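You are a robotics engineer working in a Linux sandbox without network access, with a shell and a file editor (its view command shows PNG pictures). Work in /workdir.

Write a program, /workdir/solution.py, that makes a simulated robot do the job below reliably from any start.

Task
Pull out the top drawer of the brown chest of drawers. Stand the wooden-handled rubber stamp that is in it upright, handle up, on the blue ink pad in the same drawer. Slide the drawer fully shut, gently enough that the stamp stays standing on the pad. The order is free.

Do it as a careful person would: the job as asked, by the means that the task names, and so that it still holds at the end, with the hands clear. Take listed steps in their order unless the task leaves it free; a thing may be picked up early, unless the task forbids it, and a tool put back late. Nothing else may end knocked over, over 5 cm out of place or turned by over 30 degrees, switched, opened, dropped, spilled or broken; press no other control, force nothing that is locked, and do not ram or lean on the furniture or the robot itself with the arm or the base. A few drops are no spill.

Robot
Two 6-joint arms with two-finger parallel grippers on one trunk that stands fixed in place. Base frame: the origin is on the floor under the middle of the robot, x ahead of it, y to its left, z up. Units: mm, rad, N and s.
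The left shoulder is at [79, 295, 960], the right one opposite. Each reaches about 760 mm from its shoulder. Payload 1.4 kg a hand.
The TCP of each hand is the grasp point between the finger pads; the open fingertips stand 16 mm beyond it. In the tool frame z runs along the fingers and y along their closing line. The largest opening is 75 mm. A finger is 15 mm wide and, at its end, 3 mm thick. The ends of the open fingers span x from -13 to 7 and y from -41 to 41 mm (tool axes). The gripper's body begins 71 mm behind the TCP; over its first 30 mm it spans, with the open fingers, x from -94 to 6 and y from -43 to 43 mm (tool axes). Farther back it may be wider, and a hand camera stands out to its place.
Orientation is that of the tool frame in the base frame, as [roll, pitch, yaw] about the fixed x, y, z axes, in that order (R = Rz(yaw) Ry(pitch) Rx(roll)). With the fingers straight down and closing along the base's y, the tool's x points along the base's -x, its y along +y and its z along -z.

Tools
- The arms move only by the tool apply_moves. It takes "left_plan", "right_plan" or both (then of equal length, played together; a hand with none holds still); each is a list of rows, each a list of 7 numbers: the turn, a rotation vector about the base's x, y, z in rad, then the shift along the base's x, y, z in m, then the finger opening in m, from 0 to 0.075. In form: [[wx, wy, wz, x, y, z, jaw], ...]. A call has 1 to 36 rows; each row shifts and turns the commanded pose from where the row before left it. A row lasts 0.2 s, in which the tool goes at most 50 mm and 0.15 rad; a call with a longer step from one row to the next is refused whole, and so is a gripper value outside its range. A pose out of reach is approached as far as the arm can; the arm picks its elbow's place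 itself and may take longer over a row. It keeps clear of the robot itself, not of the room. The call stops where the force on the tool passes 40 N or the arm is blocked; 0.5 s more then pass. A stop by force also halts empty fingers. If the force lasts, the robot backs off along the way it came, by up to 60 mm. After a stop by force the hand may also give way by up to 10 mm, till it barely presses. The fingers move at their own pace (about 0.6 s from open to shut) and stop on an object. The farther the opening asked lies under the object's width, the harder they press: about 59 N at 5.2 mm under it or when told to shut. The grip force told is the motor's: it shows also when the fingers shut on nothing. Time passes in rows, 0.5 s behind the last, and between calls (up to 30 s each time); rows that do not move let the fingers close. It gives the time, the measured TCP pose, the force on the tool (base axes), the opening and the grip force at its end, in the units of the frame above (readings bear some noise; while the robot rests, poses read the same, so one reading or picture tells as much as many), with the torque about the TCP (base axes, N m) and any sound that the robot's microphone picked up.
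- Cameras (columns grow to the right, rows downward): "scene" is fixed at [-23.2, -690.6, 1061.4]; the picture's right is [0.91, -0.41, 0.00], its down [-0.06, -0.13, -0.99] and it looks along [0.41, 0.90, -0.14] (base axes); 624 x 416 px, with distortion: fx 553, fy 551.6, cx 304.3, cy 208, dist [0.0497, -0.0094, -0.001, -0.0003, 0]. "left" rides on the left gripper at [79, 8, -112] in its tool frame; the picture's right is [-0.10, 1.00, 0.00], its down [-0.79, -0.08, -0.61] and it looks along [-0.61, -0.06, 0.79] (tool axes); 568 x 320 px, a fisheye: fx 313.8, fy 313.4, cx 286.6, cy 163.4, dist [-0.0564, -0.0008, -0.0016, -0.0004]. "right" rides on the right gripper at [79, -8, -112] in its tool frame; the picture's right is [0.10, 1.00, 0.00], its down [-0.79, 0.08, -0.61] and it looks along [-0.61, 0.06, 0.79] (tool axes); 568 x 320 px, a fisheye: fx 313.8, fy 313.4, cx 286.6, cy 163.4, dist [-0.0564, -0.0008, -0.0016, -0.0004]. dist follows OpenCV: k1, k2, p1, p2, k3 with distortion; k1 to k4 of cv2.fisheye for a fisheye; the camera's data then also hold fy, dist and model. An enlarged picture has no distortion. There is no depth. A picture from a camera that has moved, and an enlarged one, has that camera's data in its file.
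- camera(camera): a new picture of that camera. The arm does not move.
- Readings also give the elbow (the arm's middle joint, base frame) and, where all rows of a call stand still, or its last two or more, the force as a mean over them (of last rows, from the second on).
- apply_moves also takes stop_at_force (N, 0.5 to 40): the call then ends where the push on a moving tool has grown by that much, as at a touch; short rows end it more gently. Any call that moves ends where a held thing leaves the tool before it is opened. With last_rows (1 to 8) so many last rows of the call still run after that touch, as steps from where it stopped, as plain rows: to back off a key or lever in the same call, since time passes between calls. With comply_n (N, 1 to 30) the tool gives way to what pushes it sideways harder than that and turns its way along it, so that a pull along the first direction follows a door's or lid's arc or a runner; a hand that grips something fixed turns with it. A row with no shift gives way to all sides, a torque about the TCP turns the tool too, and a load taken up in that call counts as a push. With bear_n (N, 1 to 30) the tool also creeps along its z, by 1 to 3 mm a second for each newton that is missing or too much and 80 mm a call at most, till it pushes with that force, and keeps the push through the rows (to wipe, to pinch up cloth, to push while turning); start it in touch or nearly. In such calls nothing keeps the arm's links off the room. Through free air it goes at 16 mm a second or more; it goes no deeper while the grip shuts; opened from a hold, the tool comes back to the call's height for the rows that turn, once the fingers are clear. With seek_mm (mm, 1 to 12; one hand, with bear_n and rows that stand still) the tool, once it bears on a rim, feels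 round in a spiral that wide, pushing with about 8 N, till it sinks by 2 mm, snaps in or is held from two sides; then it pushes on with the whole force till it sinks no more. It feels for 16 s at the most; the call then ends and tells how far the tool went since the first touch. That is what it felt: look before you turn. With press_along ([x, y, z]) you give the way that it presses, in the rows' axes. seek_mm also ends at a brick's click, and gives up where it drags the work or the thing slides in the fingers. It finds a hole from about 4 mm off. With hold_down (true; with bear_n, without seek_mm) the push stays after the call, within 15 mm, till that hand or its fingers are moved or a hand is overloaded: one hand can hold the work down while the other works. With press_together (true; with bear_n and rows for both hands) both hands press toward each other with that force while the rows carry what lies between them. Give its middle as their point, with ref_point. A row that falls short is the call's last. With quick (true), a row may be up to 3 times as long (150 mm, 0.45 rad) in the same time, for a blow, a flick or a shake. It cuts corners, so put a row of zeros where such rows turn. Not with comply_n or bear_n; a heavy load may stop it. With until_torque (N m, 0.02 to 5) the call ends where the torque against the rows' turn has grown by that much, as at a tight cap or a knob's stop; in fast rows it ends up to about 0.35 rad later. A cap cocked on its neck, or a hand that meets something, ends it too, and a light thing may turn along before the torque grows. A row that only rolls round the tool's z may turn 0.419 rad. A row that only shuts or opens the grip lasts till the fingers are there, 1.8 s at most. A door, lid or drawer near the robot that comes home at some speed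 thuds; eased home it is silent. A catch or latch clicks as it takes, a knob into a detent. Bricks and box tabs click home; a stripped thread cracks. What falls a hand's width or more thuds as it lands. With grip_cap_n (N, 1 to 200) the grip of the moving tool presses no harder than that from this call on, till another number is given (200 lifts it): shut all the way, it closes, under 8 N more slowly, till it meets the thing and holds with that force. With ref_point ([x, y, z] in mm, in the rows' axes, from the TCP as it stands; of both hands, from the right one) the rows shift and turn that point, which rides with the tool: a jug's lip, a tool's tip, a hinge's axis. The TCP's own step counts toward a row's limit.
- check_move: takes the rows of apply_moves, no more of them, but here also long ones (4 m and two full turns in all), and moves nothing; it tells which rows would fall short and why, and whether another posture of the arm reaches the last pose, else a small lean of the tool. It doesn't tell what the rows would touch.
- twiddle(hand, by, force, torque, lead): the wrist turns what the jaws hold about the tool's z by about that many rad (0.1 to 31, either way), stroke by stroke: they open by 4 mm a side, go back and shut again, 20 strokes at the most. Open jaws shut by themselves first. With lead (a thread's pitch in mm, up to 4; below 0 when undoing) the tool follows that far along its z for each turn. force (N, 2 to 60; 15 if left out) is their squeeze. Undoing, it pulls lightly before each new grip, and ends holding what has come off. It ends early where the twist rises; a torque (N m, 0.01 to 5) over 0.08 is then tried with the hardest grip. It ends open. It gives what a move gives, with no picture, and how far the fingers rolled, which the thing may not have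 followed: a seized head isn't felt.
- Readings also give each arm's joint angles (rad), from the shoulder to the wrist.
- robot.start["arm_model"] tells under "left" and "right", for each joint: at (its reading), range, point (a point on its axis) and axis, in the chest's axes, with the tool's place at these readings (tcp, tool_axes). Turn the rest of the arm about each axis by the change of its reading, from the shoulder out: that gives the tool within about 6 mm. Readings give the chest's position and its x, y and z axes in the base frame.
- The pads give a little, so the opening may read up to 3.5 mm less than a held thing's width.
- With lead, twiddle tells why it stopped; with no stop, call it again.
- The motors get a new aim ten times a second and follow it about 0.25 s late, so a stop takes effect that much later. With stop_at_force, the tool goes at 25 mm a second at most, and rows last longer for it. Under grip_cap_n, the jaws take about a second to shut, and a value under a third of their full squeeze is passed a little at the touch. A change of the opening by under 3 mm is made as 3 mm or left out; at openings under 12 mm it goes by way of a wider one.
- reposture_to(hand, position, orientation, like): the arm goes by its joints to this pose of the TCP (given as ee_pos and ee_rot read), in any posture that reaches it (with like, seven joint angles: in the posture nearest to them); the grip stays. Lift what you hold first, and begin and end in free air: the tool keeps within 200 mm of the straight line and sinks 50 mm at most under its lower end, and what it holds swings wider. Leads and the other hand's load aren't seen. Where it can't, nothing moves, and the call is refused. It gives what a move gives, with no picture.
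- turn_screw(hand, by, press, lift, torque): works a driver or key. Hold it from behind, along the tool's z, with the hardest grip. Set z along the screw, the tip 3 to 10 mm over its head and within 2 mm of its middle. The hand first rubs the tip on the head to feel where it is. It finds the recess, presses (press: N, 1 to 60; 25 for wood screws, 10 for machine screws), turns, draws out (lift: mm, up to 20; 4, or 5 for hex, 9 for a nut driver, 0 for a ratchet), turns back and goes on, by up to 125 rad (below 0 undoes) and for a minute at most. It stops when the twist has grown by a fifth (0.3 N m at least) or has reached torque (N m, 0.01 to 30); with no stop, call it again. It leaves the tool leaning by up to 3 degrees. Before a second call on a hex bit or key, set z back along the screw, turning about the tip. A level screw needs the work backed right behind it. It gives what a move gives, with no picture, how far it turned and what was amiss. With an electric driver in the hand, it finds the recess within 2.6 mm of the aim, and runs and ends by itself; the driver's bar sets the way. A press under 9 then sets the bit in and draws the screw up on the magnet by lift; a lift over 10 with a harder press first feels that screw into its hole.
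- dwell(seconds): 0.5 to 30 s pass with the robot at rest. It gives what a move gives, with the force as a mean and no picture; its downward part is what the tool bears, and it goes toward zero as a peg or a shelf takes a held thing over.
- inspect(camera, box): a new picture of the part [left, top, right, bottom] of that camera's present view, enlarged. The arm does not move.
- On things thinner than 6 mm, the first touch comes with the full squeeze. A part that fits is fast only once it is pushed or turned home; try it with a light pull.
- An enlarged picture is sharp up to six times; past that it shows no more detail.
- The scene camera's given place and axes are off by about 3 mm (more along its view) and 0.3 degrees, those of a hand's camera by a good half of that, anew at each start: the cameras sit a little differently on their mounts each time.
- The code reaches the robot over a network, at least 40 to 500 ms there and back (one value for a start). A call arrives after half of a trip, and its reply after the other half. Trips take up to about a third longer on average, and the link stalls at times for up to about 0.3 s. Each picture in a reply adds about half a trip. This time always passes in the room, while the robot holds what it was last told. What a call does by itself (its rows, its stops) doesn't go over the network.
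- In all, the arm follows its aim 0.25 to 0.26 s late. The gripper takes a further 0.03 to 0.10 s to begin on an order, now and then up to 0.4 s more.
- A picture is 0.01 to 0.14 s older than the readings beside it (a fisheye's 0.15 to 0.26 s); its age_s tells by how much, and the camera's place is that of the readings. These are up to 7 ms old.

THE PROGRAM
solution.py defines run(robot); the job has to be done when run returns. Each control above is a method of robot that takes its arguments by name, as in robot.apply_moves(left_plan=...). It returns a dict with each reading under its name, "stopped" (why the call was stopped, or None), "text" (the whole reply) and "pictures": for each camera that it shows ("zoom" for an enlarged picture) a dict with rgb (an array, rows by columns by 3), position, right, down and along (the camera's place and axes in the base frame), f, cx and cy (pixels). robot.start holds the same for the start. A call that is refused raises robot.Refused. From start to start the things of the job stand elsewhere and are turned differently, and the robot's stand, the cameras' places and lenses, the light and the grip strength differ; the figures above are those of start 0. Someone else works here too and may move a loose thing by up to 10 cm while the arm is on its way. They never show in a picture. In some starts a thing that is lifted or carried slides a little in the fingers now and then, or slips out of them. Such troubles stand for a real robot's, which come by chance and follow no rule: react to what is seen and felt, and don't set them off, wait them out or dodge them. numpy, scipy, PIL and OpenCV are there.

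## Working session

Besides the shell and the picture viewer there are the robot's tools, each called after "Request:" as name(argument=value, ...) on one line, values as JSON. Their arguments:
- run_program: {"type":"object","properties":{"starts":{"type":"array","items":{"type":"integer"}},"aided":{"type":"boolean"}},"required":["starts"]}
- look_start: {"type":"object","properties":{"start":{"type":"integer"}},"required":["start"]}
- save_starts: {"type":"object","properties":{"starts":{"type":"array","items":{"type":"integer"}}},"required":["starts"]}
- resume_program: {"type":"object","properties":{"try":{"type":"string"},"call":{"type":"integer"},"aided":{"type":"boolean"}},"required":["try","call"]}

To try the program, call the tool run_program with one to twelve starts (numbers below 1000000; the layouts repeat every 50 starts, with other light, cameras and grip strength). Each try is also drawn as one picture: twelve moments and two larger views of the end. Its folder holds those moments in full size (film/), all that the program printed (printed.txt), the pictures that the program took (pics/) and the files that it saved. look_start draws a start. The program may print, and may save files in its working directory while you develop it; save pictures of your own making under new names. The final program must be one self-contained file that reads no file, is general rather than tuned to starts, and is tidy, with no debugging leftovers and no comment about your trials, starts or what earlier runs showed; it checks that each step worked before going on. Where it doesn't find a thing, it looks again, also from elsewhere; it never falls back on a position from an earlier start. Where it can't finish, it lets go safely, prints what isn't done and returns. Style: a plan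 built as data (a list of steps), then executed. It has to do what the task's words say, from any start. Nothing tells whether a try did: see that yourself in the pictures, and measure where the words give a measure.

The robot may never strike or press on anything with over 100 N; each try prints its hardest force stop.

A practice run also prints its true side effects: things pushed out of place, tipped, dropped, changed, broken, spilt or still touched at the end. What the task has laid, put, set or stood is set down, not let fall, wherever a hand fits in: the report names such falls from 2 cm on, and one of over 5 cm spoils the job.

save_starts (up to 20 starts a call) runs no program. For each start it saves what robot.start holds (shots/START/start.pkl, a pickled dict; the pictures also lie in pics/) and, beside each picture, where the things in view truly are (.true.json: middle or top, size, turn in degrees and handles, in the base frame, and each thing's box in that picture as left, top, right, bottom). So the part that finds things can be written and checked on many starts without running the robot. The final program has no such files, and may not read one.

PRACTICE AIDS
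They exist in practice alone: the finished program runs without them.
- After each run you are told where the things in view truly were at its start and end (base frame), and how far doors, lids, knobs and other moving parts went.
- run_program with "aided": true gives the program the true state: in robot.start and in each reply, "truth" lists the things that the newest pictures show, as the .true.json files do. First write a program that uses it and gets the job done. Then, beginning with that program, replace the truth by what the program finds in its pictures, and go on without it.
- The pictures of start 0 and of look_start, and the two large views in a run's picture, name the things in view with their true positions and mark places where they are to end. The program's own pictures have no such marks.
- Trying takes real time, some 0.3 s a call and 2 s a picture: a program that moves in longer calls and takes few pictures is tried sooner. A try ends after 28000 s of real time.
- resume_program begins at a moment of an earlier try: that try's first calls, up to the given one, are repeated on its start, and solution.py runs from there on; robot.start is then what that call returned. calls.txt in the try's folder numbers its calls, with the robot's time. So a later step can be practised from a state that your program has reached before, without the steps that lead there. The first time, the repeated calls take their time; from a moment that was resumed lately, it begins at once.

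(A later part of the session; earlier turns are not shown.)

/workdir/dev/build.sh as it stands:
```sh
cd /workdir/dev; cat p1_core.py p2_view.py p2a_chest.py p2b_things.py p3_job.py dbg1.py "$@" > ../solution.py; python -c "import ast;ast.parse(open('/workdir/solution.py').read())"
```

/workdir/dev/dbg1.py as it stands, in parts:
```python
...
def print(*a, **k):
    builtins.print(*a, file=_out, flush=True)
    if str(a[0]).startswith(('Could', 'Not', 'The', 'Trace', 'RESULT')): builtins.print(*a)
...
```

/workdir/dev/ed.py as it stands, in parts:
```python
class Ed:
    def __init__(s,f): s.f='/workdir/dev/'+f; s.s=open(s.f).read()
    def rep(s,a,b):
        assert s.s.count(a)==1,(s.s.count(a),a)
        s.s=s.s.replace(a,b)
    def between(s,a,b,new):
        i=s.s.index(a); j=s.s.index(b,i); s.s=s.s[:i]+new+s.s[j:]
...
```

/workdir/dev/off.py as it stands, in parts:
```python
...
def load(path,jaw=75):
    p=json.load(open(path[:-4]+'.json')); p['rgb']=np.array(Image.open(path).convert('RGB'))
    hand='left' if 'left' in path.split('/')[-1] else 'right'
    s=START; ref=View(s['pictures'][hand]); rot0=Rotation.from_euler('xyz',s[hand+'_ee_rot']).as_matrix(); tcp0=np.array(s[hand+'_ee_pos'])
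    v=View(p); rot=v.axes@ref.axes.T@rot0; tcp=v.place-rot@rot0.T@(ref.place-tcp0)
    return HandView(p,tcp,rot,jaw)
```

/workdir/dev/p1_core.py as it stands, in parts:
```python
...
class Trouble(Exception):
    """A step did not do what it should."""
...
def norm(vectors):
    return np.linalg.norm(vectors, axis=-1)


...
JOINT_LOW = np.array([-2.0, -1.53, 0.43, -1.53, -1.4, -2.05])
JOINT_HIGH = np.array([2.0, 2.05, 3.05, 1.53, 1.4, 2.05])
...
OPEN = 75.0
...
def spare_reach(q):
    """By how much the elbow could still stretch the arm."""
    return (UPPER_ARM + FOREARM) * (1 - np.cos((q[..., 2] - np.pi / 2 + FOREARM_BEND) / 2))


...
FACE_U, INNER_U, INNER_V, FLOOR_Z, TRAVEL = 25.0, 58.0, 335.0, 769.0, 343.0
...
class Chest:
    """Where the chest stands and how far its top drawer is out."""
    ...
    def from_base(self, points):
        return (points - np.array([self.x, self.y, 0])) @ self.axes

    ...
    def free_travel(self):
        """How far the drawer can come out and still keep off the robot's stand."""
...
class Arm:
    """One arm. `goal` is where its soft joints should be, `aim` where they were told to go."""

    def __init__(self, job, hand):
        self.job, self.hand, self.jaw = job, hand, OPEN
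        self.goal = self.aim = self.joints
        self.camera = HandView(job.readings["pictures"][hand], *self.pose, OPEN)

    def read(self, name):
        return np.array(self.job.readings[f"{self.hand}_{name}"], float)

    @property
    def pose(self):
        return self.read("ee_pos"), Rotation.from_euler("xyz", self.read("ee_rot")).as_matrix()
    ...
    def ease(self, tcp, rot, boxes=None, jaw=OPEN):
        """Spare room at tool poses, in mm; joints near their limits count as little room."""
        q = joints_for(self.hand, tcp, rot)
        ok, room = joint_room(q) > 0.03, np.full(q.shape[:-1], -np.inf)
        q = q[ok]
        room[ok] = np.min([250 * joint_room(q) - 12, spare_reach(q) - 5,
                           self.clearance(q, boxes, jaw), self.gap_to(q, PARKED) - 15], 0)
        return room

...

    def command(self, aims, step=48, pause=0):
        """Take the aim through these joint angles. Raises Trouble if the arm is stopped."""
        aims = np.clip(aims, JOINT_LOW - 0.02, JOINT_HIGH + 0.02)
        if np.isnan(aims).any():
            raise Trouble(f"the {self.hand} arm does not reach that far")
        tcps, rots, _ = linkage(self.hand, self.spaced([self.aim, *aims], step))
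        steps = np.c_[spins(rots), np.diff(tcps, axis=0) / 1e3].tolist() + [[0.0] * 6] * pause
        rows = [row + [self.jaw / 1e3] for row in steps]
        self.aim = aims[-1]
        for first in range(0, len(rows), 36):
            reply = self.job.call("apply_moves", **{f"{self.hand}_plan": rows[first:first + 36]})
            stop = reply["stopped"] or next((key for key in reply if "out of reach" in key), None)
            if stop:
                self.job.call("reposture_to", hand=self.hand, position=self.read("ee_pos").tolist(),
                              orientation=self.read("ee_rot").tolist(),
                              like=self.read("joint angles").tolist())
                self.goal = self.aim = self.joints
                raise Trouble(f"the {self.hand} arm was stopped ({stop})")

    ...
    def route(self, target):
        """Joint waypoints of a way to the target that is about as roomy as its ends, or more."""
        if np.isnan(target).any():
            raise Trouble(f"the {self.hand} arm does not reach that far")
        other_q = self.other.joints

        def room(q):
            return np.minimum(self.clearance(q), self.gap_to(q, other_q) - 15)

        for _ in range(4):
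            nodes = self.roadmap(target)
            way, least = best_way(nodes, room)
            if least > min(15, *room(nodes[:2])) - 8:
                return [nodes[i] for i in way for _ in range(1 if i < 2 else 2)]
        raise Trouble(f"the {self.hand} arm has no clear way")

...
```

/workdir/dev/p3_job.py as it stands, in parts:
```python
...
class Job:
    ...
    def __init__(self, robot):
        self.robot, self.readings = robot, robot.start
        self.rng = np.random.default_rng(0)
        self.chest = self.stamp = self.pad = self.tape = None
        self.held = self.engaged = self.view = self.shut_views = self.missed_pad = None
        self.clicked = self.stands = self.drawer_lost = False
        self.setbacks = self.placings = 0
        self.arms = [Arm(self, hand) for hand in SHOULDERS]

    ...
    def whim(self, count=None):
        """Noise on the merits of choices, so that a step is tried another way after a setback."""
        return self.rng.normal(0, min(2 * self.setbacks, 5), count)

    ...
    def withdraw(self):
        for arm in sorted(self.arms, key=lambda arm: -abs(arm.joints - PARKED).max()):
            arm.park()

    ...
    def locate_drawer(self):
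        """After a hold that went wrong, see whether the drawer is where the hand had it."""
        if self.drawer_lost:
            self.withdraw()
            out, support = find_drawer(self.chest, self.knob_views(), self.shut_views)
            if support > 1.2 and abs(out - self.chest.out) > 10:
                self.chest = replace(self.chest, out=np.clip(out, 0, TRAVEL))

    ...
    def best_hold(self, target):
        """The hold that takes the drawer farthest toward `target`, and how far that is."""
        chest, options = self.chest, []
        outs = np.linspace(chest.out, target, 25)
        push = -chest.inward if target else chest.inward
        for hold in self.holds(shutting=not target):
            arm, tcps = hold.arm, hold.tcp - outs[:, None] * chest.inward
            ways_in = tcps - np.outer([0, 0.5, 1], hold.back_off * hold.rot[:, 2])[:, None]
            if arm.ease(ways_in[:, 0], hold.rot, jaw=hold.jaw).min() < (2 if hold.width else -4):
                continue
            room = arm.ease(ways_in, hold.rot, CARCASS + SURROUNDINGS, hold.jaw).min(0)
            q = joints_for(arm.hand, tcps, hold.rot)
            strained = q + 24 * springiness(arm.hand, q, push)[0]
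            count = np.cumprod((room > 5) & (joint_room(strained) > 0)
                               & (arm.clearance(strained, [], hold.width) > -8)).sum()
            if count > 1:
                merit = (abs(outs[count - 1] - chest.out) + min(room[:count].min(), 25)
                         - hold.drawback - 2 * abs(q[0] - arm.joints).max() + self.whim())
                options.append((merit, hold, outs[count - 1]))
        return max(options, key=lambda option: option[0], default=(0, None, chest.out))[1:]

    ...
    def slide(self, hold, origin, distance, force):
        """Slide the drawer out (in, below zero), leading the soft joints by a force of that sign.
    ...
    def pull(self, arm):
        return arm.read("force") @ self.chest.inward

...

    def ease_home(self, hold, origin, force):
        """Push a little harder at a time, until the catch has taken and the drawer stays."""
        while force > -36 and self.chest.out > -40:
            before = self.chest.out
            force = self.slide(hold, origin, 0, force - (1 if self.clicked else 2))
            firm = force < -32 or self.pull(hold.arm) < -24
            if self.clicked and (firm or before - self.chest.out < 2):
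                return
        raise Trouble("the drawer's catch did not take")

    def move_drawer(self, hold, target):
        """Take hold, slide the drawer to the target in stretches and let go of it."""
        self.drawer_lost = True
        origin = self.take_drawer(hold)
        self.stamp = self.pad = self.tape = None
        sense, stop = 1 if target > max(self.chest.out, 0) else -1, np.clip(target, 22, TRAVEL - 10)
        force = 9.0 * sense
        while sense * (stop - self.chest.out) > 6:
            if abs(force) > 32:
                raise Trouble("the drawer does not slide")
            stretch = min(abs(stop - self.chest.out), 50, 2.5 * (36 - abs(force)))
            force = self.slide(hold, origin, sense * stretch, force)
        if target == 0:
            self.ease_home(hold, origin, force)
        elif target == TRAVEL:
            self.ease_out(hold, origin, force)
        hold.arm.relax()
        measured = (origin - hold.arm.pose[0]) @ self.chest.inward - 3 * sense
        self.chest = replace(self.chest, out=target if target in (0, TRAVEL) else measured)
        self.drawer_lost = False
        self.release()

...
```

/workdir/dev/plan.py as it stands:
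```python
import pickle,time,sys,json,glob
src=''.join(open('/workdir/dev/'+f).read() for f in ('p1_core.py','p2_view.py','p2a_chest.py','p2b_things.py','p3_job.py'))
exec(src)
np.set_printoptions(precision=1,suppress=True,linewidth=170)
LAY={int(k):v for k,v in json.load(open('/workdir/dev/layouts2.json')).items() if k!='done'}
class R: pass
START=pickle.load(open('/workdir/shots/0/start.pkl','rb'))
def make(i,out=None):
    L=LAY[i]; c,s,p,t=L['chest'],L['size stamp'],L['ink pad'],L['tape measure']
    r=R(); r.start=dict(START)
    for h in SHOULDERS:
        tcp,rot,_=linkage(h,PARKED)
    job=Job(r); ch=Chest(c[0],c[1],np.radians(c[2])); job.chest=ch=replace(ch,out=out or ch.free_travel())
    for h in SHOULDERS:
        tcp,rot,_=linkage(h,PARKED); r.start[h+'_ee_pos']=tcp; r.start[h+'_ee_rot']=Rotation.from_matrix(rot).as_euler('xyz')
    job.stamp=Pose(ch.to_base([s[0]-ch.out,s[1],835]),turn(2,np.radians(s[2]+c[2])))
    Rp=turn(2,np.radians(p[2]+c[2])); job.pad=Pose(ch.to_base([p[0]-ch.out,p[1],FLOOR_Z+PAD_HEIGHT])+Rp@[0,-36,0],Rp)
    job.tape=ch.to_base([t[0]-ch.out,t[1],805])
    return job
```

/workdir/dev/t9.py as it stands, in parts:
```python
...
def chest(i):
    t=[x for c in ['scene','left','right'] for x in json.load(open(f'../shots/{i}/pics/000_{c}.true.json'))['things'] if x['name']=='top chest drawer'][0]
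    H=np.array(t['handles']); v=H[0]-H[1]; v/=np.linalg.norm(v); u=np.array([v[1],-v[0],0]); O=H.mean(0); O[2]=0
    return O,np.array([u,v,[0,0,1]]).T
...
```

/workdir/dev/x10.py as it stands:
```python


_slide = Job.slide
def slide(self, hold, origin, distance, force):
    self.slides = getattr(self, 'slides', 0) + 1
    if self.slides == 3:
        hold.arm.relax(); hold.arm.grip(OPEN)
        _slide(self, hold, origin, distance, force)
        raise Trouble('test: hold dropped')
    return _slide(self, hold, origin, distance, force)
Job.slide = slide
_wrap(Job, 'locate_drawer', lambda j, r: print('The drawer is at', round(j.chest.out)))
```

```bash
cd /workdir; sed -n 93,147p runs/038_start37/out.txt | cut -c1-190; echo; sed -n 292,342p runs/038_start37/out.txt | cut -c1-250; echo; sed -n 222,256p runs/038_start133/out.txt | cut -c1-250
```

```text
STEP pick up the stamp
move left pad z [ 0.4 -0.7 -0.6] [ 0.7  0.3 -0.6] [-57.  251.7 848.5] 19
  71 t=165 r trace/park/travel n=16 at [ 224.6 -299.7 1070.6] off [-1.   0.3  2. ] F [0.6 2.  2.1] w 74.9  
  72 t=172 l trace/travel/come_near n=26 at [ 508.1 -106.   883.6] off [-1.4  0.2 -0. ] F [-0.8  1.2  1.2] w 65.5  
  73 camera picture/look/see_stamp/take_stamp/action [('top ches', 343.0, ''), ('size sta', [550.0, -163.0, 808.0], 0), ('ink pad', [643.0, 148.0, 777.0], 0)]
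follow stamp m0.91 s0.99 o10.4 [ -1.8 -18.9  21.3]
  74 t=174 l trace/glide/take_stamp n=8 at [ 524.2 -149.2  883.2] off [-0.9  1.9  3.1] F [-4.9  5.6 -0.6] w 65.5  
  75 t=176 l trace/glide/take_stamp n=7 at [ 542.3 -174.9  858.2] off [-0.3  2.3  2.9] F [-7.7  8.   0.4] w 65.5  
  76 t=177 l settle/take_stamp/action n=2 at [ 543.6 -177.2  855.5] off [ 1.  -0.   0.2] F [-1.6  2.7  0.6] w 65.5  
  77 camera picture/look/see_stamp/take_stamp/action [('top ches', 343.0, ''), ('size sta', [550.0, -163.0, 808.0], 0), ('ink pad', [643.0, 148.0, 777.0], 0)]
follow stamp m0.95 s0.94 o3.1 [12.   3.8 -1.9]
  78 t=179 l trace/glide/take_stamp n=3 at [ 553.4 -171.5  856.9] off [-1.2  1.9  3.5] F [-7.3  6.5  0.2] w 65.5  
  79 t=180 l settle/take_stamp/action n=2 at [ 555.  -172.4  852.4] off [ 0.4  1.  -1. ] F [-7.8  6.5  0. ] w 65.5  
  80 camera picture/look/see_stamp/take_stamp/action [('top ches', 343.0, ''), ('size sta', [550.0, -163.0, 808.0], 0), ('ink pad', [643.0, 148.0, 777.0], 0)]
follow stamp m0.94 s0.95 o1.6 [5.4 3.6 0.4]
  81 t=181 l trace/glide/take_stamp n=2 at [ 558.  -169.3  855.7] off [-2.   0.5  1.9] F [-6.5  4.5 -0.4] w 65.5  
  82 t=182 l settle/take_stamp/action n=2 at [ 560.4 -169.3  854.7] off [0.4 0.5 0.9] F [-6.5  5.2  1.1] w 65.5  
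  83 camera picture/look/see_stamp/take_stamp/action [('top ches', 343.0, ''), ('size sta', [550.0, -163.0, 808.0], 0), ('ink pad', [643.0, 148.0, 777.0], 0)]
follow stamp m0.94 s0.96 o1.2 [2.7 1.1 0.4]
  84 t=184 l grip/take_stamp/action n=2 at [ 560.2 -168.4  850.8] off [ 0.2  1.4 -3. ] F [ 5.2 -4.5  0.9] w 28.3  
Could not pick up the stamp: the left arm does not reach that far.
  85 t=185 l relax/let_go/run n=1 at [ 558.2 -168.5  850.3] off [nan nan nan] F [-1.1  0.1  0.2] w 28.3  
  86 t=186 l grip/release/let_go n=2 at [ 556.6 -167.9  845.5] off [-1.6  0.6 -4.8] F [ 4.2 -5.9 -0.6] w 66.3  
  87 t=188 l trace/glide/release n=7 at [ 530.4 -130.1  872.8] off [-2.6  2.1 -7.3] F [ 6.6 -5.8 -1.8] w 66.3  
  88 t=196 l trace/park/withdraw n=34 at [ 223.7  301.9 1069.4] off [-1.9  1.9  0.8] F [ 1.5 -1.   2.3] w 66.3  
STEP find the stamp and the ink pad
  89 t=199 r trace/travel/face n=11 at [ 475.9 -342.2  987.9] off [-1.6 -0.6 -1.3] F [-4.7  1.5 -2.2] w 74.9  
  90 camera picture/look/survey/action/run [('top ches', 343.0, ''), ('size sta', [548.0, -161.0, 808.0], 0), ('ink pad', [643.0, 148.0, 777.0], 0)]
seen {'stamp': 'm0.91 s1.00 o0.4', 'ink pad': 'm0.89 s1.00 o0.1'}
  91 t=203 r trace/park/travel n=11 at [ 224.2 -301.4 1070.2] off [-1.4 -1.4  1.6] F [ 1.1 -2.6  1.4] w 74.9  
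  92 t=207 l trace/travel/face n=16 at [554.9 171.4 944.3] off [-3.2  1.8 -1.1] F [-6.   1.3 -1. ] w 74.9  
  93 camera picture/look/survey/action/run [('top ches', 343.0, ''), ('size sta', [548.0, -161.0, 808.0], 0), ('ink pad', [643.0, 148.0, 777.0], 0)]
seen {'stamp': 'm0.84 s0.97 o1.1', 'ink pad': 'm0.91 s0.49 o0.5'}
  94 t=214 l trace/travel/face n=24 at [554.2 162.5 909. ] off [-2.6  1.8 -0.2] F [ 1.1 -0.7  0.2] w 74.9  
  95 camera picture/look/look_closely/survey/action [('top ches', 343.0, ''), ('size sta', [548.0, -161.0, 808.0], 0), ('ink pad', [643.0, 148.0, 777.0], 0)]
seen {'ink pad': 'm0.98 s0.87 o0.4'}
  96 t=222 l trace/park/travel n=33 at [ 224.1  299.9 1069.7] off [-1.5 -0.1  1.1] F [1.4 1.8 0.8] w 74.9  
  97 t=226 r trace/travel/face n=21 at [ 522.9 -169.7  937.7] off [-1.4 -0.4  0.6] F [-6.7  0.4 -1.2] w 74.9  
  98 camera picture/look/look_closely/survey/action [('top ches', 343.0, ''), ('size sta', [548.0, -161.0, 808.0], 0), ('ink pad', [643.0, 148.0, 777.0], 0)]
seen {'stamp': 'm0.96 s1.00 o0.7'}
STATE [683.  -67.6  -1.8 343. ] (array([-132. ,  -95.7,  835. ]), -16) (array([-68.7, 221.8, 782.5]), 45) [ -78.  -236.1  805. ]
STEP pick up the stamp
move left pad z [ 0.3 -0.7 -0.6] [ 0.8 -0.2 -0.6] [-68.7 221.8 848.5] -10
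  99 t=232 r trace/park/travel n=21 at [ 224.5 -300.1 1070.9] off [-1.1 -0.1  2.3] F [1. 1. 2.] w 74.9  
  100 t=239 l trace/travel/come_near n=28 at [521.1 -97.1 888. ] off [-1.6  1.   4.4] F [-4.4  3.6  1. ] w 66.0  
  101 t=240 l settle/come_near/take_stamp n=2 at [523.  -98.5 881.1] off [ 0.3 -0.4 -2.5] F [-6.6  4.6  0.8] w 66.0  
  102 camera picture/look/see_stamp/take_stamp/action [('top ches', 343.0, ''), ('size sta', [548.0, -161.0, 808.0], 0), ('ink pad', [643.0, 148.0, 777.0], 0)]
follow stamp m0.89 s0.99 o9.8 [ -5.1 -19.7  19.7]
  103 t=243 l trace/glide/take_stamp n=8 at [ 528.1 -145.4  880.1] off [-1.8  1.3  1.7] F [-6.4  4.2 -0.6] w 66.0  
  104 t=245 l trace/glide/take_stamp n=7 at [ 541.  -173.8  856.1] off [-1.2  1.7  2.5] F [-6.1  5.9  0.3] w 66.0  
  105 t=246 l settle/take_stamp/action n=2 at [ 542.9 -175.6  853.6] off [ 0.7 -0.1 -0. ] F [-8.7  9.3  0.1] w 66.0  
  106 camera picture/look/see_stamp/take_stamp/action [('top ches', 343.0, ''), ('size sta', [548.0, -161.0, 808.0], 0), ('ink pad', [643.0, 148.0, 777.0], 0)]
follow stamp m0.93 s0.96 o4.3 [14.6  4.2 -0.8]
Could not pick up the stamp: the left arm does not reach that far.
  107 t=247 l relax/let_go/run n=1 at [ 538.8 -172.4  840.3] off [nan nan nan] F [ 9.5 -7.6 -0.7] w 66.0  

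hold face right [  9. -60. 830.] [ 1.  -0.  -0.3] 0.0
  201 t=436 r trace/travel/come_near n=36 at [373.2 -80.9 894. ] off [ 0.3 37.1 46.1] F [-0.5  0.3  2.2] w 0.0  
  202 t=437 r trace/travel/come_near n=3 at [ 370.  -118.8  845.4] off [-2.9 -0.8 -2.5] F [-0.1  1.8  0.6] w 0.0  
  203 t=438 r settle/come_near/take_drawer n=2 at [ 372.8 -117.7  848.3] off [-0.1  0.3  0.4] F [-0.9 -0.2 -2.9] w 0.0  
  204 t=441 r trace/glide/take_drawer n=10 at [ 434.7 -119.6  829.7] off [-0.7  0.4 -0.3] F [-2.4  0.3  2. ] w 0.0  
  205 t=444 r slide/slide/move_drawer n=12 at [ 479.  -122.4  833. ] off [43.6 -2.4  3. ] F [-17.1  -1.8   4. ] w 0.0  
  206 t=446 r slide/slide/move_drawer n=9 at [ 525.  -123.6  833.7] off [89.6 -3.6  3.7] F [-18.1  -0.6   3.2] w 0.0  
  207 t=449 r slide/slide/move_drawer n=9 at [ 571.5 -124.4  834.4] off [136.1  -4.4   4.4] F [-18.8  -1.3   3.7] w 0.0  
  208 t=451 r slide/slide/move_drawer n=9 at [ 619.2 -125.6  835.3] off [183.8  -5.6   5.3] F [-21.4  -1.4   2.7] w 0.0  
  209 t=453 r slide/slide/move_drawer n=9 at [ 666.6 -126.4  836.4] off [231.2  -6.4   6.4] F [-19.7  -1.7   1.1] w 0.0  
  210 t=456 r slide/slide/ease_home n=9 at [ 667.3 -126.9  836.9] off [231.9  -6.9   6.9] F [-17.2   0.8   0.5] w 0.0  
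force -17.9 22.8
  211 t=458 r slide/slide/ease_home n=7 at [ 667.8 -127.2  837.1] off [232.4  -7.2   7.1] F [-19.4   0.6   1. ] w 0.0  
force -19.6 22.3
  212 t=460 r slide/slide/ease_home n=7 at [ 669.8 -127.4  837.4] off [234.4  -7.4   7.4] F [-20.   -0.4   0.1] w 0.0  
force -20.8 20.3
  213 t=461 r slide/slide/ease_home n=6 at [ 672.1 -127.6  837.8] off [236.7  -7.6   7.8] F [-20.4  -0.2   0.4] w 0.0  
force -21.9 18.0
  214 t=463 r slide/slide/ease_home n=6 at [ 674.5 -127.8  837.9] off [239.1  -7.8   7.9] F [-21.7   0.3  -0.3] w 0.0  
force -22.9 15.6
  215 t=465 r slide/slide/ease_home n=6 at [ 678.1 -128.   838.4] off [242.7  -8.    8.4] F [-20.    0.3  -0.3] w 0.0  
force -23.4 12.0
  216 t=466 r slide/slide/ease_home n=5 at [ 682.6 -128.1  838.4] off [247.2  -8.1   8.4] F [-19.    0.1  -0.3] w 0.0  
force -23.5 7.5
  217 t=468 r slide/slide/ease_home n=5 at [ 686.7 -128.2  838.2] off [251.3  -8.2   8.2] F [-18.4   2.2  -2.1] w 0.0  
force -23.8 3.4
  218 t=470 r slide/slide/ease_home n=5 at [ 691.9 -128.6  838.7] off [256.5  -8.6   8.7] F [-20.4   2.1  -1.7] w 0.0  
force -23.6 -1.8
  219 t=471 r slide/slide/ease_home n=5 at [ 695.5 -128.6  838.6] off [260.1  -8.6   8.6] F [-22.9  -0.3  -0.7] w 0.0  [('heard', 'click')]
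force -24.1 -5.4
  220 t=472 r slide/slide/ease_home n=4 at [ 691.9 -129.1  829. ] off [256.5  -9.1  -1. ] F [ 0.4 -0.6  0.5] w 0.0 stopped in row 4 (right hand): the force on the tool passed its limit at 40 N (the readings are from after the stop); the commanded pos
  221 reposture_to command/slide/slide/ease_home/move_drawer [('top ches', -0.0, ''), ('size sta', [969.0, 173.0, 822.0], 0), ('ink pad', [996.0, 146.0, 777.0], 0)]
Could not slide the drawer shut: the right arm was stopped (stopped in row 4 (right hand): the force on the tool passed its limit at 40 N (the readings are from after the stop); the commanded pose is now the measured one).
  222 t=474 r relax/let_go/run n=1 at [ 691.9 -127.8  829.1] off [0.1 0.1 0.1] F [0.9 0.9 0.7] w 0.0  
  223 t=475 r grip/release/let_go n=2 at [ 691.9 -127.8  829.1] off [0. 0. 0.] F [0.4 0.4 0.1] w 0.0  
  224 t=477 r trace/glide/release n=6 at [ 652.  -130.5  834.2] off [-1.6 -3.1 -6.4] F [ 5.2  1.5 -3.4] w 0.0  
  225 t=482 r trace/park/withdraw n=23 at [ 225.1 -300.4 1069.4] off [-0.5 -0.4  0.8] F [0.  1.3 0.2] w 0.0  
STEP slide the drawer shut
  226 camera knob_views/locate_drawer/shut_drawer/action/run [('top ches', -0.0, ''), ('size sta', [969.0, 173.0, 822.0], 0), ('ink pad', [996.0, 146.0, 777.0], 0)]
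  227 camera knob_views/locate_drawer/shut_drawer/action/run [('top ches', -0.0, ''), ('size sta', [969.0, 173.0, 822.0], 0), ('ink pad', [996.0, 146.0, 777.0], 0)]
  228 camera knob_views/locate_drawer/shut_drawer/action/run [('top ches', -0.0, '')]
The drawer is at -2
hold face left [  9. 120. 830.] [ 1.  -0.  -0.3] 0.0
  229 t=489 l trace/travel/come_near n=23 at [635.3  57.5 849.3] off [0.4 3.6 1.4] F [-4.1  2.4  1.8] w 0.0  
  230 t=490 l settle/come_near/take_drawer n=2 at [636.1  53.8 849.3] off [ 1.2 -0.1  1.4] F [-2.8  2.4  2.1] w 0.0  
  231 t=493 l trace/glide/take_drawer n=10 at [685.2  51.  833.8] off [-12.2  -1.    3.8] F [-20.9   5.7  10. ] w 0.0  
  232 t=499 l slide/slide/ease_home n=28 at [687.7  52.2 834.9] off [-9.7  0.2  4.9] F [-24.1   4.    7. ] w 0.0  
force -14.1 8.0
  233 t=501 l relax/move_drawer/shut_drawer n=5 at [684.8  49.5 832.7] off [-12.6  -2.5   2.7] F [-2.  -0.7  0.2] w 0.0  
  234 t=502 l grip/release/move_drawer n=2 at [684.8  49.4 832.8] off [ 0.  -0.1  0.1] F [ 1.1 -1.4  0. ] w 0.0  
  235 t=503 l trace/glide/release n=6 at [646.1  52.8 838.1] off [-0.8  3.5 -7.5] F [ 7.1 -2.9 -2.5] w 0.0  

  144 t=360 l slide/slide/ease_home n=6 at [668.6  -2.3 835.5] off [ 146.4 -148.2    5.5] F [-16.2  14.1   0. ] w 0.0  
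force -20.2 16.6
  145 t=363 l slide/slide/ease_home n=6 at [670.4  -4.3 835.8] off [ 148.2 -150.2    5.8] F [-15.8  13.4  -0.7] w 0.0  
force -21.1 13.9
  146 t=364 l slide/slide/ease_home n=5 at [673.1  -7.2 835.8] off [ 150.9 -153.1    5.8] F [-15.9  12.6  -1. ] w 0.0  
force -21.3 10.0
  147 t=366 l slide/slide/ease_home n=5 at [676.  -10.4 835.9] off [ 153.8 -156.3    5.9] F [-15.9  14.5  -1.2] w 0.0  
force -21.5 5.6
  148 t=368 l slide/slide/ease_home n=5 at [678.7 -13.  836. ] off [ 156.5 -158.9    6. ] F [-13.7  12.7  -0.8] w 0.0  
force -21.8 1.9
  149 t=370 l slide/slide/ease_home n=5 at [682.  -16.3 836.2] off [ 159.8 -162.2    6.2] F [-16.   13.7  -1.6] w 0.0  [('heard', 'click')]
force -21.8 -2.8
  150 t=372 l slide/slide/ease_home n=5 at [679.1 -13.5 826.8] off [ 156.9 -159.4   -3.2] F [-0.2  1.3  0.4] w 0.0 stopped in row 4 (left hand): the force on the tool passed its limit at 40 N (the readings are from after the stop); the commanded pose
  151 reposture_to command/slide/slide/ease_home/move_drawer [('top ches', -0.0, ''), ('size sta', [807.0, -260.0, 822.0], 0), ('ink pad', [853.0, -262.0, 777.0], 0)]
Could not slide the drawer shut: the left arm was stopped (stopped in row 4 (left hand): the force on the tool passed its limit at 40 N (the readings are from after the stop); the commanded pose is now the measured one).
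  152 t=374 l relax/let_go/run n=1 at [680.  -12.5 827.3] off [ 0.  -0.1 -0.2] F [-0.2  0.3 -0.5] w 0.0  
  153 t=375 l grip/release/let_go n=2 at [680.  -12.5 827.3] off [ 0.  0. -0.] F [-0.5  0.1 -0.5] w 0.0  
  154 t=378 l trace/glide/release n=6 at [648.9  11.9 830.6] off [-3.3 -1.8 -8.6] F [ 4.6 -2.5 -2.2] w 0.0  
  155 t=383 l trace/park/withdraw n=23 at [ 223.2  297.4 1067.8] off [-2.4 -2.6 -0.8] F [ 1.3 -1.2  2. ] w 0.0  
STEP slide the drawer shut
  156 camera knob_views/locate_drawer/shut_drawer/action/run [('top ches', -0.0, ''), ('size sta', [807.0, -260.0, 822.0], 0), ('ink pad', [853.0, -262.0, 777.0], 0)]
  157 camera knob_views/locate_drawer/shut_drawer/action/run [('top ches', -0.0, ''), ('size sta', [807.0, -260.0, 822.0], 0), ('ink pad', [853.0, -262.0, 777.0], 0)]
  158 camera knob_views/locate_drawer/shut_drawer/action/run [('top ches', -0.0, '')]
The drawer is at 1
hold face right [   9. -120.  830.] [ 0.7 -0.7 -0.3] 0.0
  159 t=392 r trace/travel/come_near n=25 at [ 480.9 -148.7  846.4] off [ 2.6 -1.7  2.1] F [-1.2 -1.1  1.9] w 0.0  
  160 t=394 r settle/come_near/take_drawer n=2 at [ 478.5 -148.9  842.5] off [ 0.2 -1.9 -1.8] F [ 1.1  2.6 -0.2] w 0.0  
  161 t=396 r trace/glide/take_drawer n=8 at [ 517.4 -182.6  834.3] off [ 3.4 -0.6  4.3] F [-1.2  1.6  2.7] w 0.0  
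  162 t=401 r slide/slide/ease_home n=19 at [ 518.  -184.9  834.4] off [ 4.  -2.9  4.4] F [-7.   5.9  0.1] w 0.0  
force -8.2 -3.5
  163 t=403 r slide/slide/ease_home n=4 at [ 518.  -185.2  834.4] off [ 4.  -3.2  4.4] F [-7.5  6.8  0.5] w 0.0  
force -9.1 -3.7
  164 t=404 r relax/move_drawer/shut_drawer n=3 at [ 517.4 -182.9  834.6] off [ 3.4 -0.9  4.6] F [-2.9 -3.3 -0.5] w 0.0  
  165 t=406 r grip/release/move_drawer n=2 at [ 517.4 -182.9  834.6] off [-0. -0.  0.] F [-2.1 -1.2  0. ] w 0.0  
  166 t=408 r trace/glide/release n=6 at [ 492.7 -156.9  846.8] off [ 2.7 -1.1  1.3] F [ 2.2  1.1 -1.8] w 0.0  
```

```bash
cd /workdir; cat > dev/t64.py <<'E'
import pickle,glob,numpy as np
for f in sorted(glob.glob('/workdir/runs/03[0-8]_start*/log.pkl'))+sorted(glob.glob('/workdir/runs/02[2-9]_start*/log.pkl')):
    try: L=pickle.load(open(f,'rb'))
    except Exception as e: continue
    row=[]
    for i,(tag,r,st) in enumerate(L):
        if 'ease_home' in tag and 'click' in str(r.get('heard')):
            for tag2,r2,st2 in L[i-1:i+4]:
                t=[t.get('now') for t in r2.get('truth',[]) if t['name']=='top chest drawer']
                h=st2['hand'][0] if st2['hand'] else None
                row.append(('C' if 'click' in str(r2.get('heard')) else '', t[0] if t else None, h and round(float(np.linalg.norm(r2[h+'_force']))), 'STOP' if r2.get('stopped') else '', tag2.split('/')[1][:5]))
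            break
    if row: print(f.split('/')[-2], ' | '.join(' '.join(str(x) for x in r if x!='') for r in row))
E
python dev/t64.py | cut -c1-170 | head -70
```

```text
030_start317 4.1 19 slide | C -0.0 22 slide | -0.0 26 slide | -0.0 4 relax | -0.0 5 grip
030_start353 1.5 20 slide | C -0.0 24 slide | -0.0 24 slide | -0.0 5 relax | -0.0 6 grip
030_start367 4.4 19 slide | C 0.0 19 slide | -0.0 28 slide | -0.0 4 relax | -0.0 3 grip
030_start373 7.5 17 slide | C 0.7 20 slide | -0.0 28 slide | -0.0 5 relax | -0.0 3 grip
030_start375 1.9 19 slide | C -0.0 28 slide | -0.0 1 relax | -0.0 0 grip | -0.0 5 trace
030_start377 5.9 17 slide | C 0.1 19 slide | -0.0 25 slide | -0.0 10 relax | -0.0 7 grip
030_start378 2.2 16 slide | C -0.0 23 slide | -0.0 30 slide | -0.0 7 relax | -0.0 3 grip
031_start304 4.5 17 slide | C -0.0 22 slide | -0.0 30 slide | -0.0 2 relax | -0.0 2 grip
031_start354 1.7 17 slide | C 0.1 20 slide | 0.0 2 relax | 0.0 3 grip | 0.0 9 trace
031_start401 5.3 17 slide | C 0.2 20 slide | -0.0 28 slide | -0.0 6 relax | -0.0 1 grip
031_start404 5.0 17 slide | C -0.0 20 slide | -0.0 2 STOP slide | -0.0 None slide | -0.0 2 relax
031_start410 4.5 19 slide | C -0.0 29 slide | -0.0 2 relax | -0.0 3 grip | -0.0 7 trace
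031_start417 3.0 17 slide | C -0.0 23 slide | -0.0 26 slide | -0.0 3 relax | -0.0 0 grip
031_start423 1.5 19 slide | C -0.0 25 slide | -0.0 3 relax | -0.0 3 grip | -0.0 6 trace
031_start454 4.5 18 slide | C 0.1 19 slide | -0.0 27 slide | -0.0 2 relax | -0.0 0 grip
033_start33 5.4 19 slide | C 0.0 20 slide | -0.0 3 STOP slide | -0.0 None slide | -0.0 2 relax
033_start83 2.9 18 slide | C -0.0 34 slide | -0.0 1 relax | -0.0 5 grip | -0.0 6 trace
037_start177 4.0 17 slide | C -0.0 21 slide | -0.0 26 slide | -0.0 12 relax | -0.0 6 grip
037_start25 7.1 18 slide | C 0.0 18 slide | -0.0 26 slide | -0.0 4 relax | -0.0 4 grip
037_start37 4.4 24 slide | C -0.0 23 slide | -0.0 29 slide | -0.0 2 relax | -0.0 3 grip
037_start41 1.4 20 slide | C -0.0 1 STOP slide | -0.0 None slide | -0.0 2 relax | -0.0 3 grip
037_start42 6.0 21 slide | C -0.0 24 slide | -0.0 27 slide | -0.0 6 relax | -0.0 6 grip
037_start52 6.6 19 slide | C 0.7 18 slide | -0.0 25 slide | -0.0 9 relax | -0.0 5 grip
038_start104 3.4 18 slide | C -0.0 22 slide | -0.0 29 slide | -0.0 2 relax | -0.0 2 grip
038_start133 4.5 19 slide | C 0.0 21 slide | -0.0 1 STOP slide | -0.0 None slide | -0.0 1 relax
038_start37 3.8 21 slide | C -0.0 23 slide | -0.0 1 STOP slide | -0.0 None slide | -0.0 1 relax
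038_start91 5.0 18 slide | C 0.4 18 slide | -0.0 35 slide | -0.0 4 relax | -0.0 3 grip
022_start1 3.2 16 slide | C -0.0 22 slide | -0.0 29 slide | -0.0 8 relax | -0.0 6 grip
022_start21 5.4 19 slide | C -0.0 24 slide | -0.0 30 slide | -0.0 8 relax | -0.0 6 grip
022_start24 8.5 16 slide | C -0.0 17 slide | -0.0 31 slide | -0.0 8 relax | -0.0 6 grip
022_start26 6.9 18 slide | C 0.4 20 slide | -0.0 27 slide | -0.0 8 relax | -0.0 5 grip
022_start27 5.9 17 slide | C 1.2 17 slide | -0.0 21 slide | -0.0 7 relax | -0.0 5 grip
022_start4 4.1 18 slide | C -0.0 18 slide | -0.0 29 slide | -0.0 6 relax | -0.0 4 grip
023_start20 8.5 17 slide | C 0.7 19 slide | -0.0 26 slide | -0.0 5 relax | -0.0 6 grip
023_start8 4.3 17 slide | C 0.1 15 slide | -0.0 23 slide | -0.0 8 relax | -0.0 11 grip
024_start50 7.4 19 slide | C 0.7 17 slide | -0.0 26 slide | -0.0 5 relax | -0.0 4 grip
024_start52 2.4 17 slide | C -0.0 25 slide | -0.0 28 slide | -0.0 5 relax | -0.0 2 grip
024_start53 6.6 19 slide | C 0.9 19 slide | -0.0 25 slide | -0.0 4 relax | -0.0 4 grip
024_start57 7.4 17 slide | C 0.5 17 slide | -0.0 24 slide | -0.0 7 relax | -0.0 6 grip
024_start59 4.6 19 slide | C -0.0 2 STOP slide | -0.0 None slide | -0.0 1 relax | -0.0 1 grip
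024_start67 1.7 22 slide | C -0.0 24 slide | -0.0 24 slide | -0.0 2 relax | -0.0 2 grip
024_start73 6.2 20 slide | C 1.0 17 slide | -0.0 26 slide | -0.0 3 relax | -0.0 2 grip
024_start78 6.7 19 slide | C 0.9 18 slide | -0.0 26 slide | -0.0 6 relax | -0.0 3 grip
025_start110 5.7 20 slide | C -0.0 27 slide | -0.0 6 relax | -0.0 6 grip | -0.0 7 trace
025_start111 2.4 18 slide | C -0.0 24 slide | -0.0 30 slide | -0.0 2 relax | -0.0 2 grip
025_start112 7.6 21 slide | C 0.6 20 slide | -0.0 29 slide | -0.0 4 relax | -0.0 5 grip
025_start113 4.0 15 slide | C -0.0 21 slide | -0.0 24 slide | -0.0 5 relax | -0.0 5 grip
025_start114 3.9 16 slide | C -0.0 20 slide | -0.0 26 slide | -0.0 10 relax | -0.0 4 grip
025_start115 3.2 20 slide | C -0.0 26 slide | -0.0 7 relax | -0.0 4 grip | -0.0 7 trace
025_start116 2.1 16 slide | C -0.0 22 slide | -0.0 29 slide | -0.0 3 relax | -0.0 2 grip
025_start119 4.0 19 slide | C -0.0 24 slide | -0.0 29 slide | -0.0 3 relax | -0.0 1 grip
025_start122 5.2 18 slide | C -0.0 20 slide | -0.0 27 slide | -0.0 6 relax | -0.0 5 grip
025_start125 3.3 18 slide | C -0.0 20 slide | -0.0 25 slide | -0.0 2 relax | -0.0 2 grip
025_start128 2.6 17 slide | C -0.0 24 slide | -0.0 28 slide | -0.0 4 relax | -0.0 2 grip
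025_start129 5.8 19 slide | C 0.2 21 slide | -0.0 27 slide | -0.0 2 relax | -0.0 1 grip
026_start154 2.9 21 slide | C -0.0 26 slide | -0.0 2 relax | -0.0 2 grip | -0.0 5 trace
026_start156 2.1 20 slide | C -0.0 26 slide | -0.0 2 relax | -0.0 4 grip | -0.0 7 trace
026_start160 6.7 21 slide | C -0.0 27 slide | -0.0 3 relax | -0.0 5 grip | -0.0 6 trace
026_start170 8.2 22 slide | C 0.6 22 slide | -0.0 30 slide | -0.0 6 relax | -0.0 2 grip
026_start171 3.3 17 slide | C -0.0 24 slide | -0.0 28 slide | -0.0 9 relax | -0.0 4 grip
026_start177 3.1 17 slide | C -0.0 23 slide | -0.0 24 slide | -0.0 7 relax | -0.0 2 grip
027_start154 3.9 18 slide | C -0.0 24 slide | -0.0 30 slide | -0.0 1 relax | -0.0 2 grip
027_start177 1.7 17 slide | C -0.0 20 slide | -0.0 7 relax | -0.0 4 grip | -0.0 5 trace
027_start201 3.3 19 slide | C -0.0 22 slide | -0.0 30 slide | -0.0 3 relax | -0.0 3 grip
027_start217 2.7 16 slide | C -0.0 23 slide | -0.0 26 slide | -0.0 2 relax | -0.0 2 grip
027_start223 2.9 18 slide | C -0.0 23 slide | -0.0 28 slide | -0.0 2 relax | -0.0 4 grip
027_start228 2.9 20 slide | C -0.0 30 slide | -0.0 2 relax | -0.0 2 grip | -0.0 10 trace
```

```bash
cd /workdir/dev; cp p3_job.py keep/p3_038.py; cp p1_core.py keep/p1_038.py; cat ed.py; cat > /tmp/e.py <<'E'
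import sys; sys.path.insert(0,'/workdir/dev')
from ed import *
with Ed('p1_core.py') as e:
    e.rep('''    """One arm. `goal` is where its soft joints should be, `aim` where they were told to go."""
''','''    """One arm. `goal` is where its soft joints should be, `aim` where they were told to go.

    `reserve` is the part of its reach that plans leave for corrections.
    """
''')
    e.rep('''self.job, self.hand, self.jaw = job, hand, OPEN''','''self.job, self.hand, self.jaw, self.reserve = job, hand, OPEN, 5''')
    e.rep('''spare_reach(q) - 5,''','''spare_reach(q) - self.reserve,''')
    e.rep('''        aims = np.clip(aims, JOINT_LOW - 0.02, JOINT_HIGH + 0.02)
        if np.isnan(aims).any():
            raise Trouble(f"the {self.hand} arm does not reach that far")
''','''        aims = np.clip(aims, JOINT_LOW - 0.02, JOINT_HIGH + 0.02)
        self.check_reach(aims)
''')
    e.rep('''        if np.isnan(target).any():
            raise Trouble(f"the {self.hand} arm does not reach that far")
''','''        self.check_reach(target)
''')
    e.rep('''    def command(self, aims,''','''    def check_reach(self, q):
        if np.isnan(q).any():
            self.reserve = min(self.reserve + 9, 23)
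            raise Trouble(f"the {self.hand} arm does not reach that far")

    def command(self, aims,''')
with Ed('p3_job.py') as e:
    e.between('''    def ease_home(''','''    def move_drawer(''','''    def ease_home(self, hold, origin, force):
        """Push a little harder at a time until the catch takes, and then seat the drawer."""
        arm = hold.arm
        while force > -36 and self.chest.out > -40:
            before, force = arm.aim, self.slide(hold, origin, 0, force - 2)
            if self.clicked:
                if self.pull(arm) > -24:
                    arm.command([arm.aim + (arm.aim - before) / 2], step=2)
                return
        raise Trouble("the drawer's catch did not take")

''')
    e.rep('''        self.held = self.engaged = self.view = self.shut_views = self.missed_pad = None
        self.clicked = self.stands = self.drawer_lost = False
        self.setbacks = self.placings = 0
''','''        self.hold = self.held = self.engaged = self.view = self.shut_views = self.missed_pad = None
        self.clicked = self.stands = False
        self.setbacks = self.placings = 0
        self.failed_holds = Counter()
''')
    e.rep('''        if self.drawer_lost:
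            self.withdraw()
''','''        if self.hold:
            self.failed_holds[self.hold.arm, self.hold.kind] += 1
            self.withdraw()
''')
    e.rep('''        self.drawer_lost = True
''','''        self.hold = hold
''')
    e.rep('''        self.drawer_lost = False
''','''        self.hold = None
''')
    e.rep('''                merit = (abs(outs[count - 1] - chest.out) + min(room[:count].min(), 25)
                         - hold.drawback - 2 * abs(q[0] - arm.joints).max() + self.whim())
''','''                merit = (abs(outs[count - 1] - chest.out) + min(room[:count].min(), 25)
                         - hold.drawback - 2 * abs(q[0] - arm.joints).max()
                         - 20 * self.failed_holds[arm, hold.kind] ** 2 + self.whim())
''')
E
python /tmp/e.py; grep -n "def ease_home" -A14 p3_job.py; grep -n drawer_lost *.py | grep -v old; cat > t65.py <<'E'
from plan import *
for x,y,a in ((535,0,0),(585,-100,0),(635,0,0),(641,0,0),(635,-100,0),(685,-50,0),(685,-68,-2),(590,-590,-45),(590,-96,-45)):
  for res in (5,14,23):
    j=make(0); j.chest=Chest(x,y,np.radians(a),0); row=[]; T=j.chest.free_travel()
    for arm in j.arms: arm.reserve=res
    for k in range(4):
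        h,r=j.best_hold(T)
        if h is None or r<j.chest.out+20: break
        row.append((h.kind,h.arm.hand[0],int(j.chest.from_base(h.tcp)[1]),round(r))); j.chest=replace(j.chest,out=r if r==TRAVEL else r-8)
    for k in range(4):
        h,r=j.best_hold(0)
        if h is None: row.append('none'); break
        row.append((h.kind,h.arm.hand[0],int(j.chest.from_base(h.tcp)[1]),round(r))); j.chest=replace(j.chest,out=r+5)
        if r==0: break
    print(x,y,res,row)
E
python t65.py
```

```text
class Ed:
    def __init__(s,f): s.f='/workdir/dev/'+f; s.s=open(s.f).read()
    def rep(s,a,b):
        assert s.s.count(a)==1,(s.s.count(a),a)
        s.s=s.s.replace(a,b)
    def between(s,a,b,new):
        i=s.s.index(a); j=s.s.index(b,i); s.s=s.s[:i]+new+s.s[j:]
    def __enter__(s): return s
    def __exit__(s,t,*a):
        if t is None: open(s.f,'w').write(s.s)
263:    def ease_home(self, hold, origin, force):
264-        """Push a little harder at a time until the catch takes, and then seat the drawer."""
265-        arm = hold.arm
266-        while force > -36 and self.chest.out > -40:
267-            before, force = arm.aim, self.slide(hold, origin, 0, force - 2)
268-            if self.clicked:
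269-                if self.pull(arm) > -24:
270-                    arm.command([arm.aim + (arm.aim - before) / 2], step=2)
271-                return
272-        raise Trouble("the drawer's catch did not take")
273-
274-    def move_drawer(self, hold, target):
275-        """Take hold, slide the drawer to the target in stretches and let go of it."""
276-        self.hold = hold
277-        origin = self.take_drawer(hold)
535 0 5 [('knob', 'l', 201, 100), ('knob', 'l', -201, 144), ('rim', 'l', 120, 343), ('rim', 'l', 80, 100), ('face', 'l', -120, 0)]
535 0 14 [('knob', 'l', 201, 100), ('knob', 'l', -201, 144), ('rim', 'l', 120, 343), ('rim', 'l', 80, 100), ('face', 'l', -120, 0)]
535 0 23 [('knob', 'l', 201, 100), ('knob', 'l', -201, 144), ('rim', 'l', 120, 343), ('rim', 'l', 120, 100), ('face', 'l', -120, 0)]
585 -100 5 [('knob', 'r', 201, 200), ('rim', 'l', 200, 343), ('rim', 'l', 240, 129), ('face', 'l', 0, 0)]
585 -100 14 [('knob', 'r', 201, 200), ('rim', 'l', 200, 343), ('rim', 'l', 240, 129), ('face', 'l', 0, 0)]
585 -100 23 [('knob', 'r', 201, 200), ('rim', 'l', 200, 343), ('rim', 'l', 280, 129), ('face', 'l', 0, 0)]
635 0 5 [('knob', 'l', 201, 200), ('rim', 'l', 160, 343), ('rim', 'l', 160, 186), ('face', 'l', -60, 0)]
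635 0 14 [('knob', 'l', 201, 200), ('rim', 'l', 160, 343), ('rim', 'l', 160, 186), ('face', 'l', -60, 0)]
635 0 23 [('knob', 'l', 201, 200), ('rim', 'l', 160, 343), ('rim', 'l', 200, 186), ('face', 'l', 0, 0)]
641 0 5 [('knob', 'l', 201, 214), ('rim', 'l', 120, 343), ('rim', 'l', 160, 186), ('face', 'l', -60, 0)]
641 0 14 [('knob', 'l', 201, 214), ('rim', 'l', 120, 343), ('rim', 'l', 160, 186), ('face', 'l', 0, 0)]
641 0 23 [('knob', 'l', 201, 214), ('rim', 'l', 120, 343), ('rim', 'l', 200, 186), ('face', 'l', 0, 0)]
635 -100 5 [('knob', 'r', 201, 243), ('rim', 'l', 200, 343), ('rim', 'l', 240, 186), ('face', 'l', 60, 0)]
635 -100 14 [('knob', 'l', 201, 243), ('rim', 'l', 200, 343), ('rim', 'l', 280, 186), ('face', 'l', 60, 0)]
635 -100 23 [('knob', 'l', 201, 243), ('rim', 'l', 200, 343), ('rim', 'l', 280, 186), ('face', 'l', 60, 0)]
685 -50 5 [('knob', 'l', 201, 272), ('rim', 'r', -160, 343), ('rim', 'l', 200, 229), ('face', 'r', 60, 0)]
685 -50 14 [('knob', 'l', 201, 272), ('rim', 'r', -160, 343), ('rim', 'l', 200, 229), ('face', 'l', 60, 0)]
685 -50 23 [('knob', 'l', 201, 272), ('rim', 'r', -160, 343), ('rim', 'l', 240, 229), ('face', 'r', 0, 0)]
685 -68 5 [('knob', 'l', 201, 286), ('rim', 'r', -80, 343), ('rim', 'r', -80, 229), ('face', 'r', 60, 0)]
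685 -68 14 [('knob', 'l', 201, 286), ('rim', 'r', -80, 343), ('rim', 'r', -120, 229), ('face', 'r', 0, 0)]
685 -68 23 [('knob', 'l', 201, 286), ('rim', 'r', -80, 343), ('rim', 'r', -160, 229), ('face', 'r', 0, 0)]
590 -590 5 [('knob', 'r', 201, 343), ('face', 'r', 119, 0)]
590 -590 14 [('knob', 'r', 201, 343), ('face', 'r', 119, 0)]
590 -590 23 [('knob', 'r', 201, 343), ('face', 'r', 119, 0)]
590 -96 5 [('knob', 'l', 201, 226), ('face', 'l', 119, 0)]
590 -96 14 [('knob', 'l', -201, 160), ('rim', 'r', -279, 226), ('face', 'l', 119, 0)]
590 -96 23 [('knob', 'l', -201, 160), ('rim', 'r', -279, 226), ('face', 'l', 119, 0)]
```

```bash
cd /workdir/dev; sh build.sh x10.py
```

```text
(no output)
```

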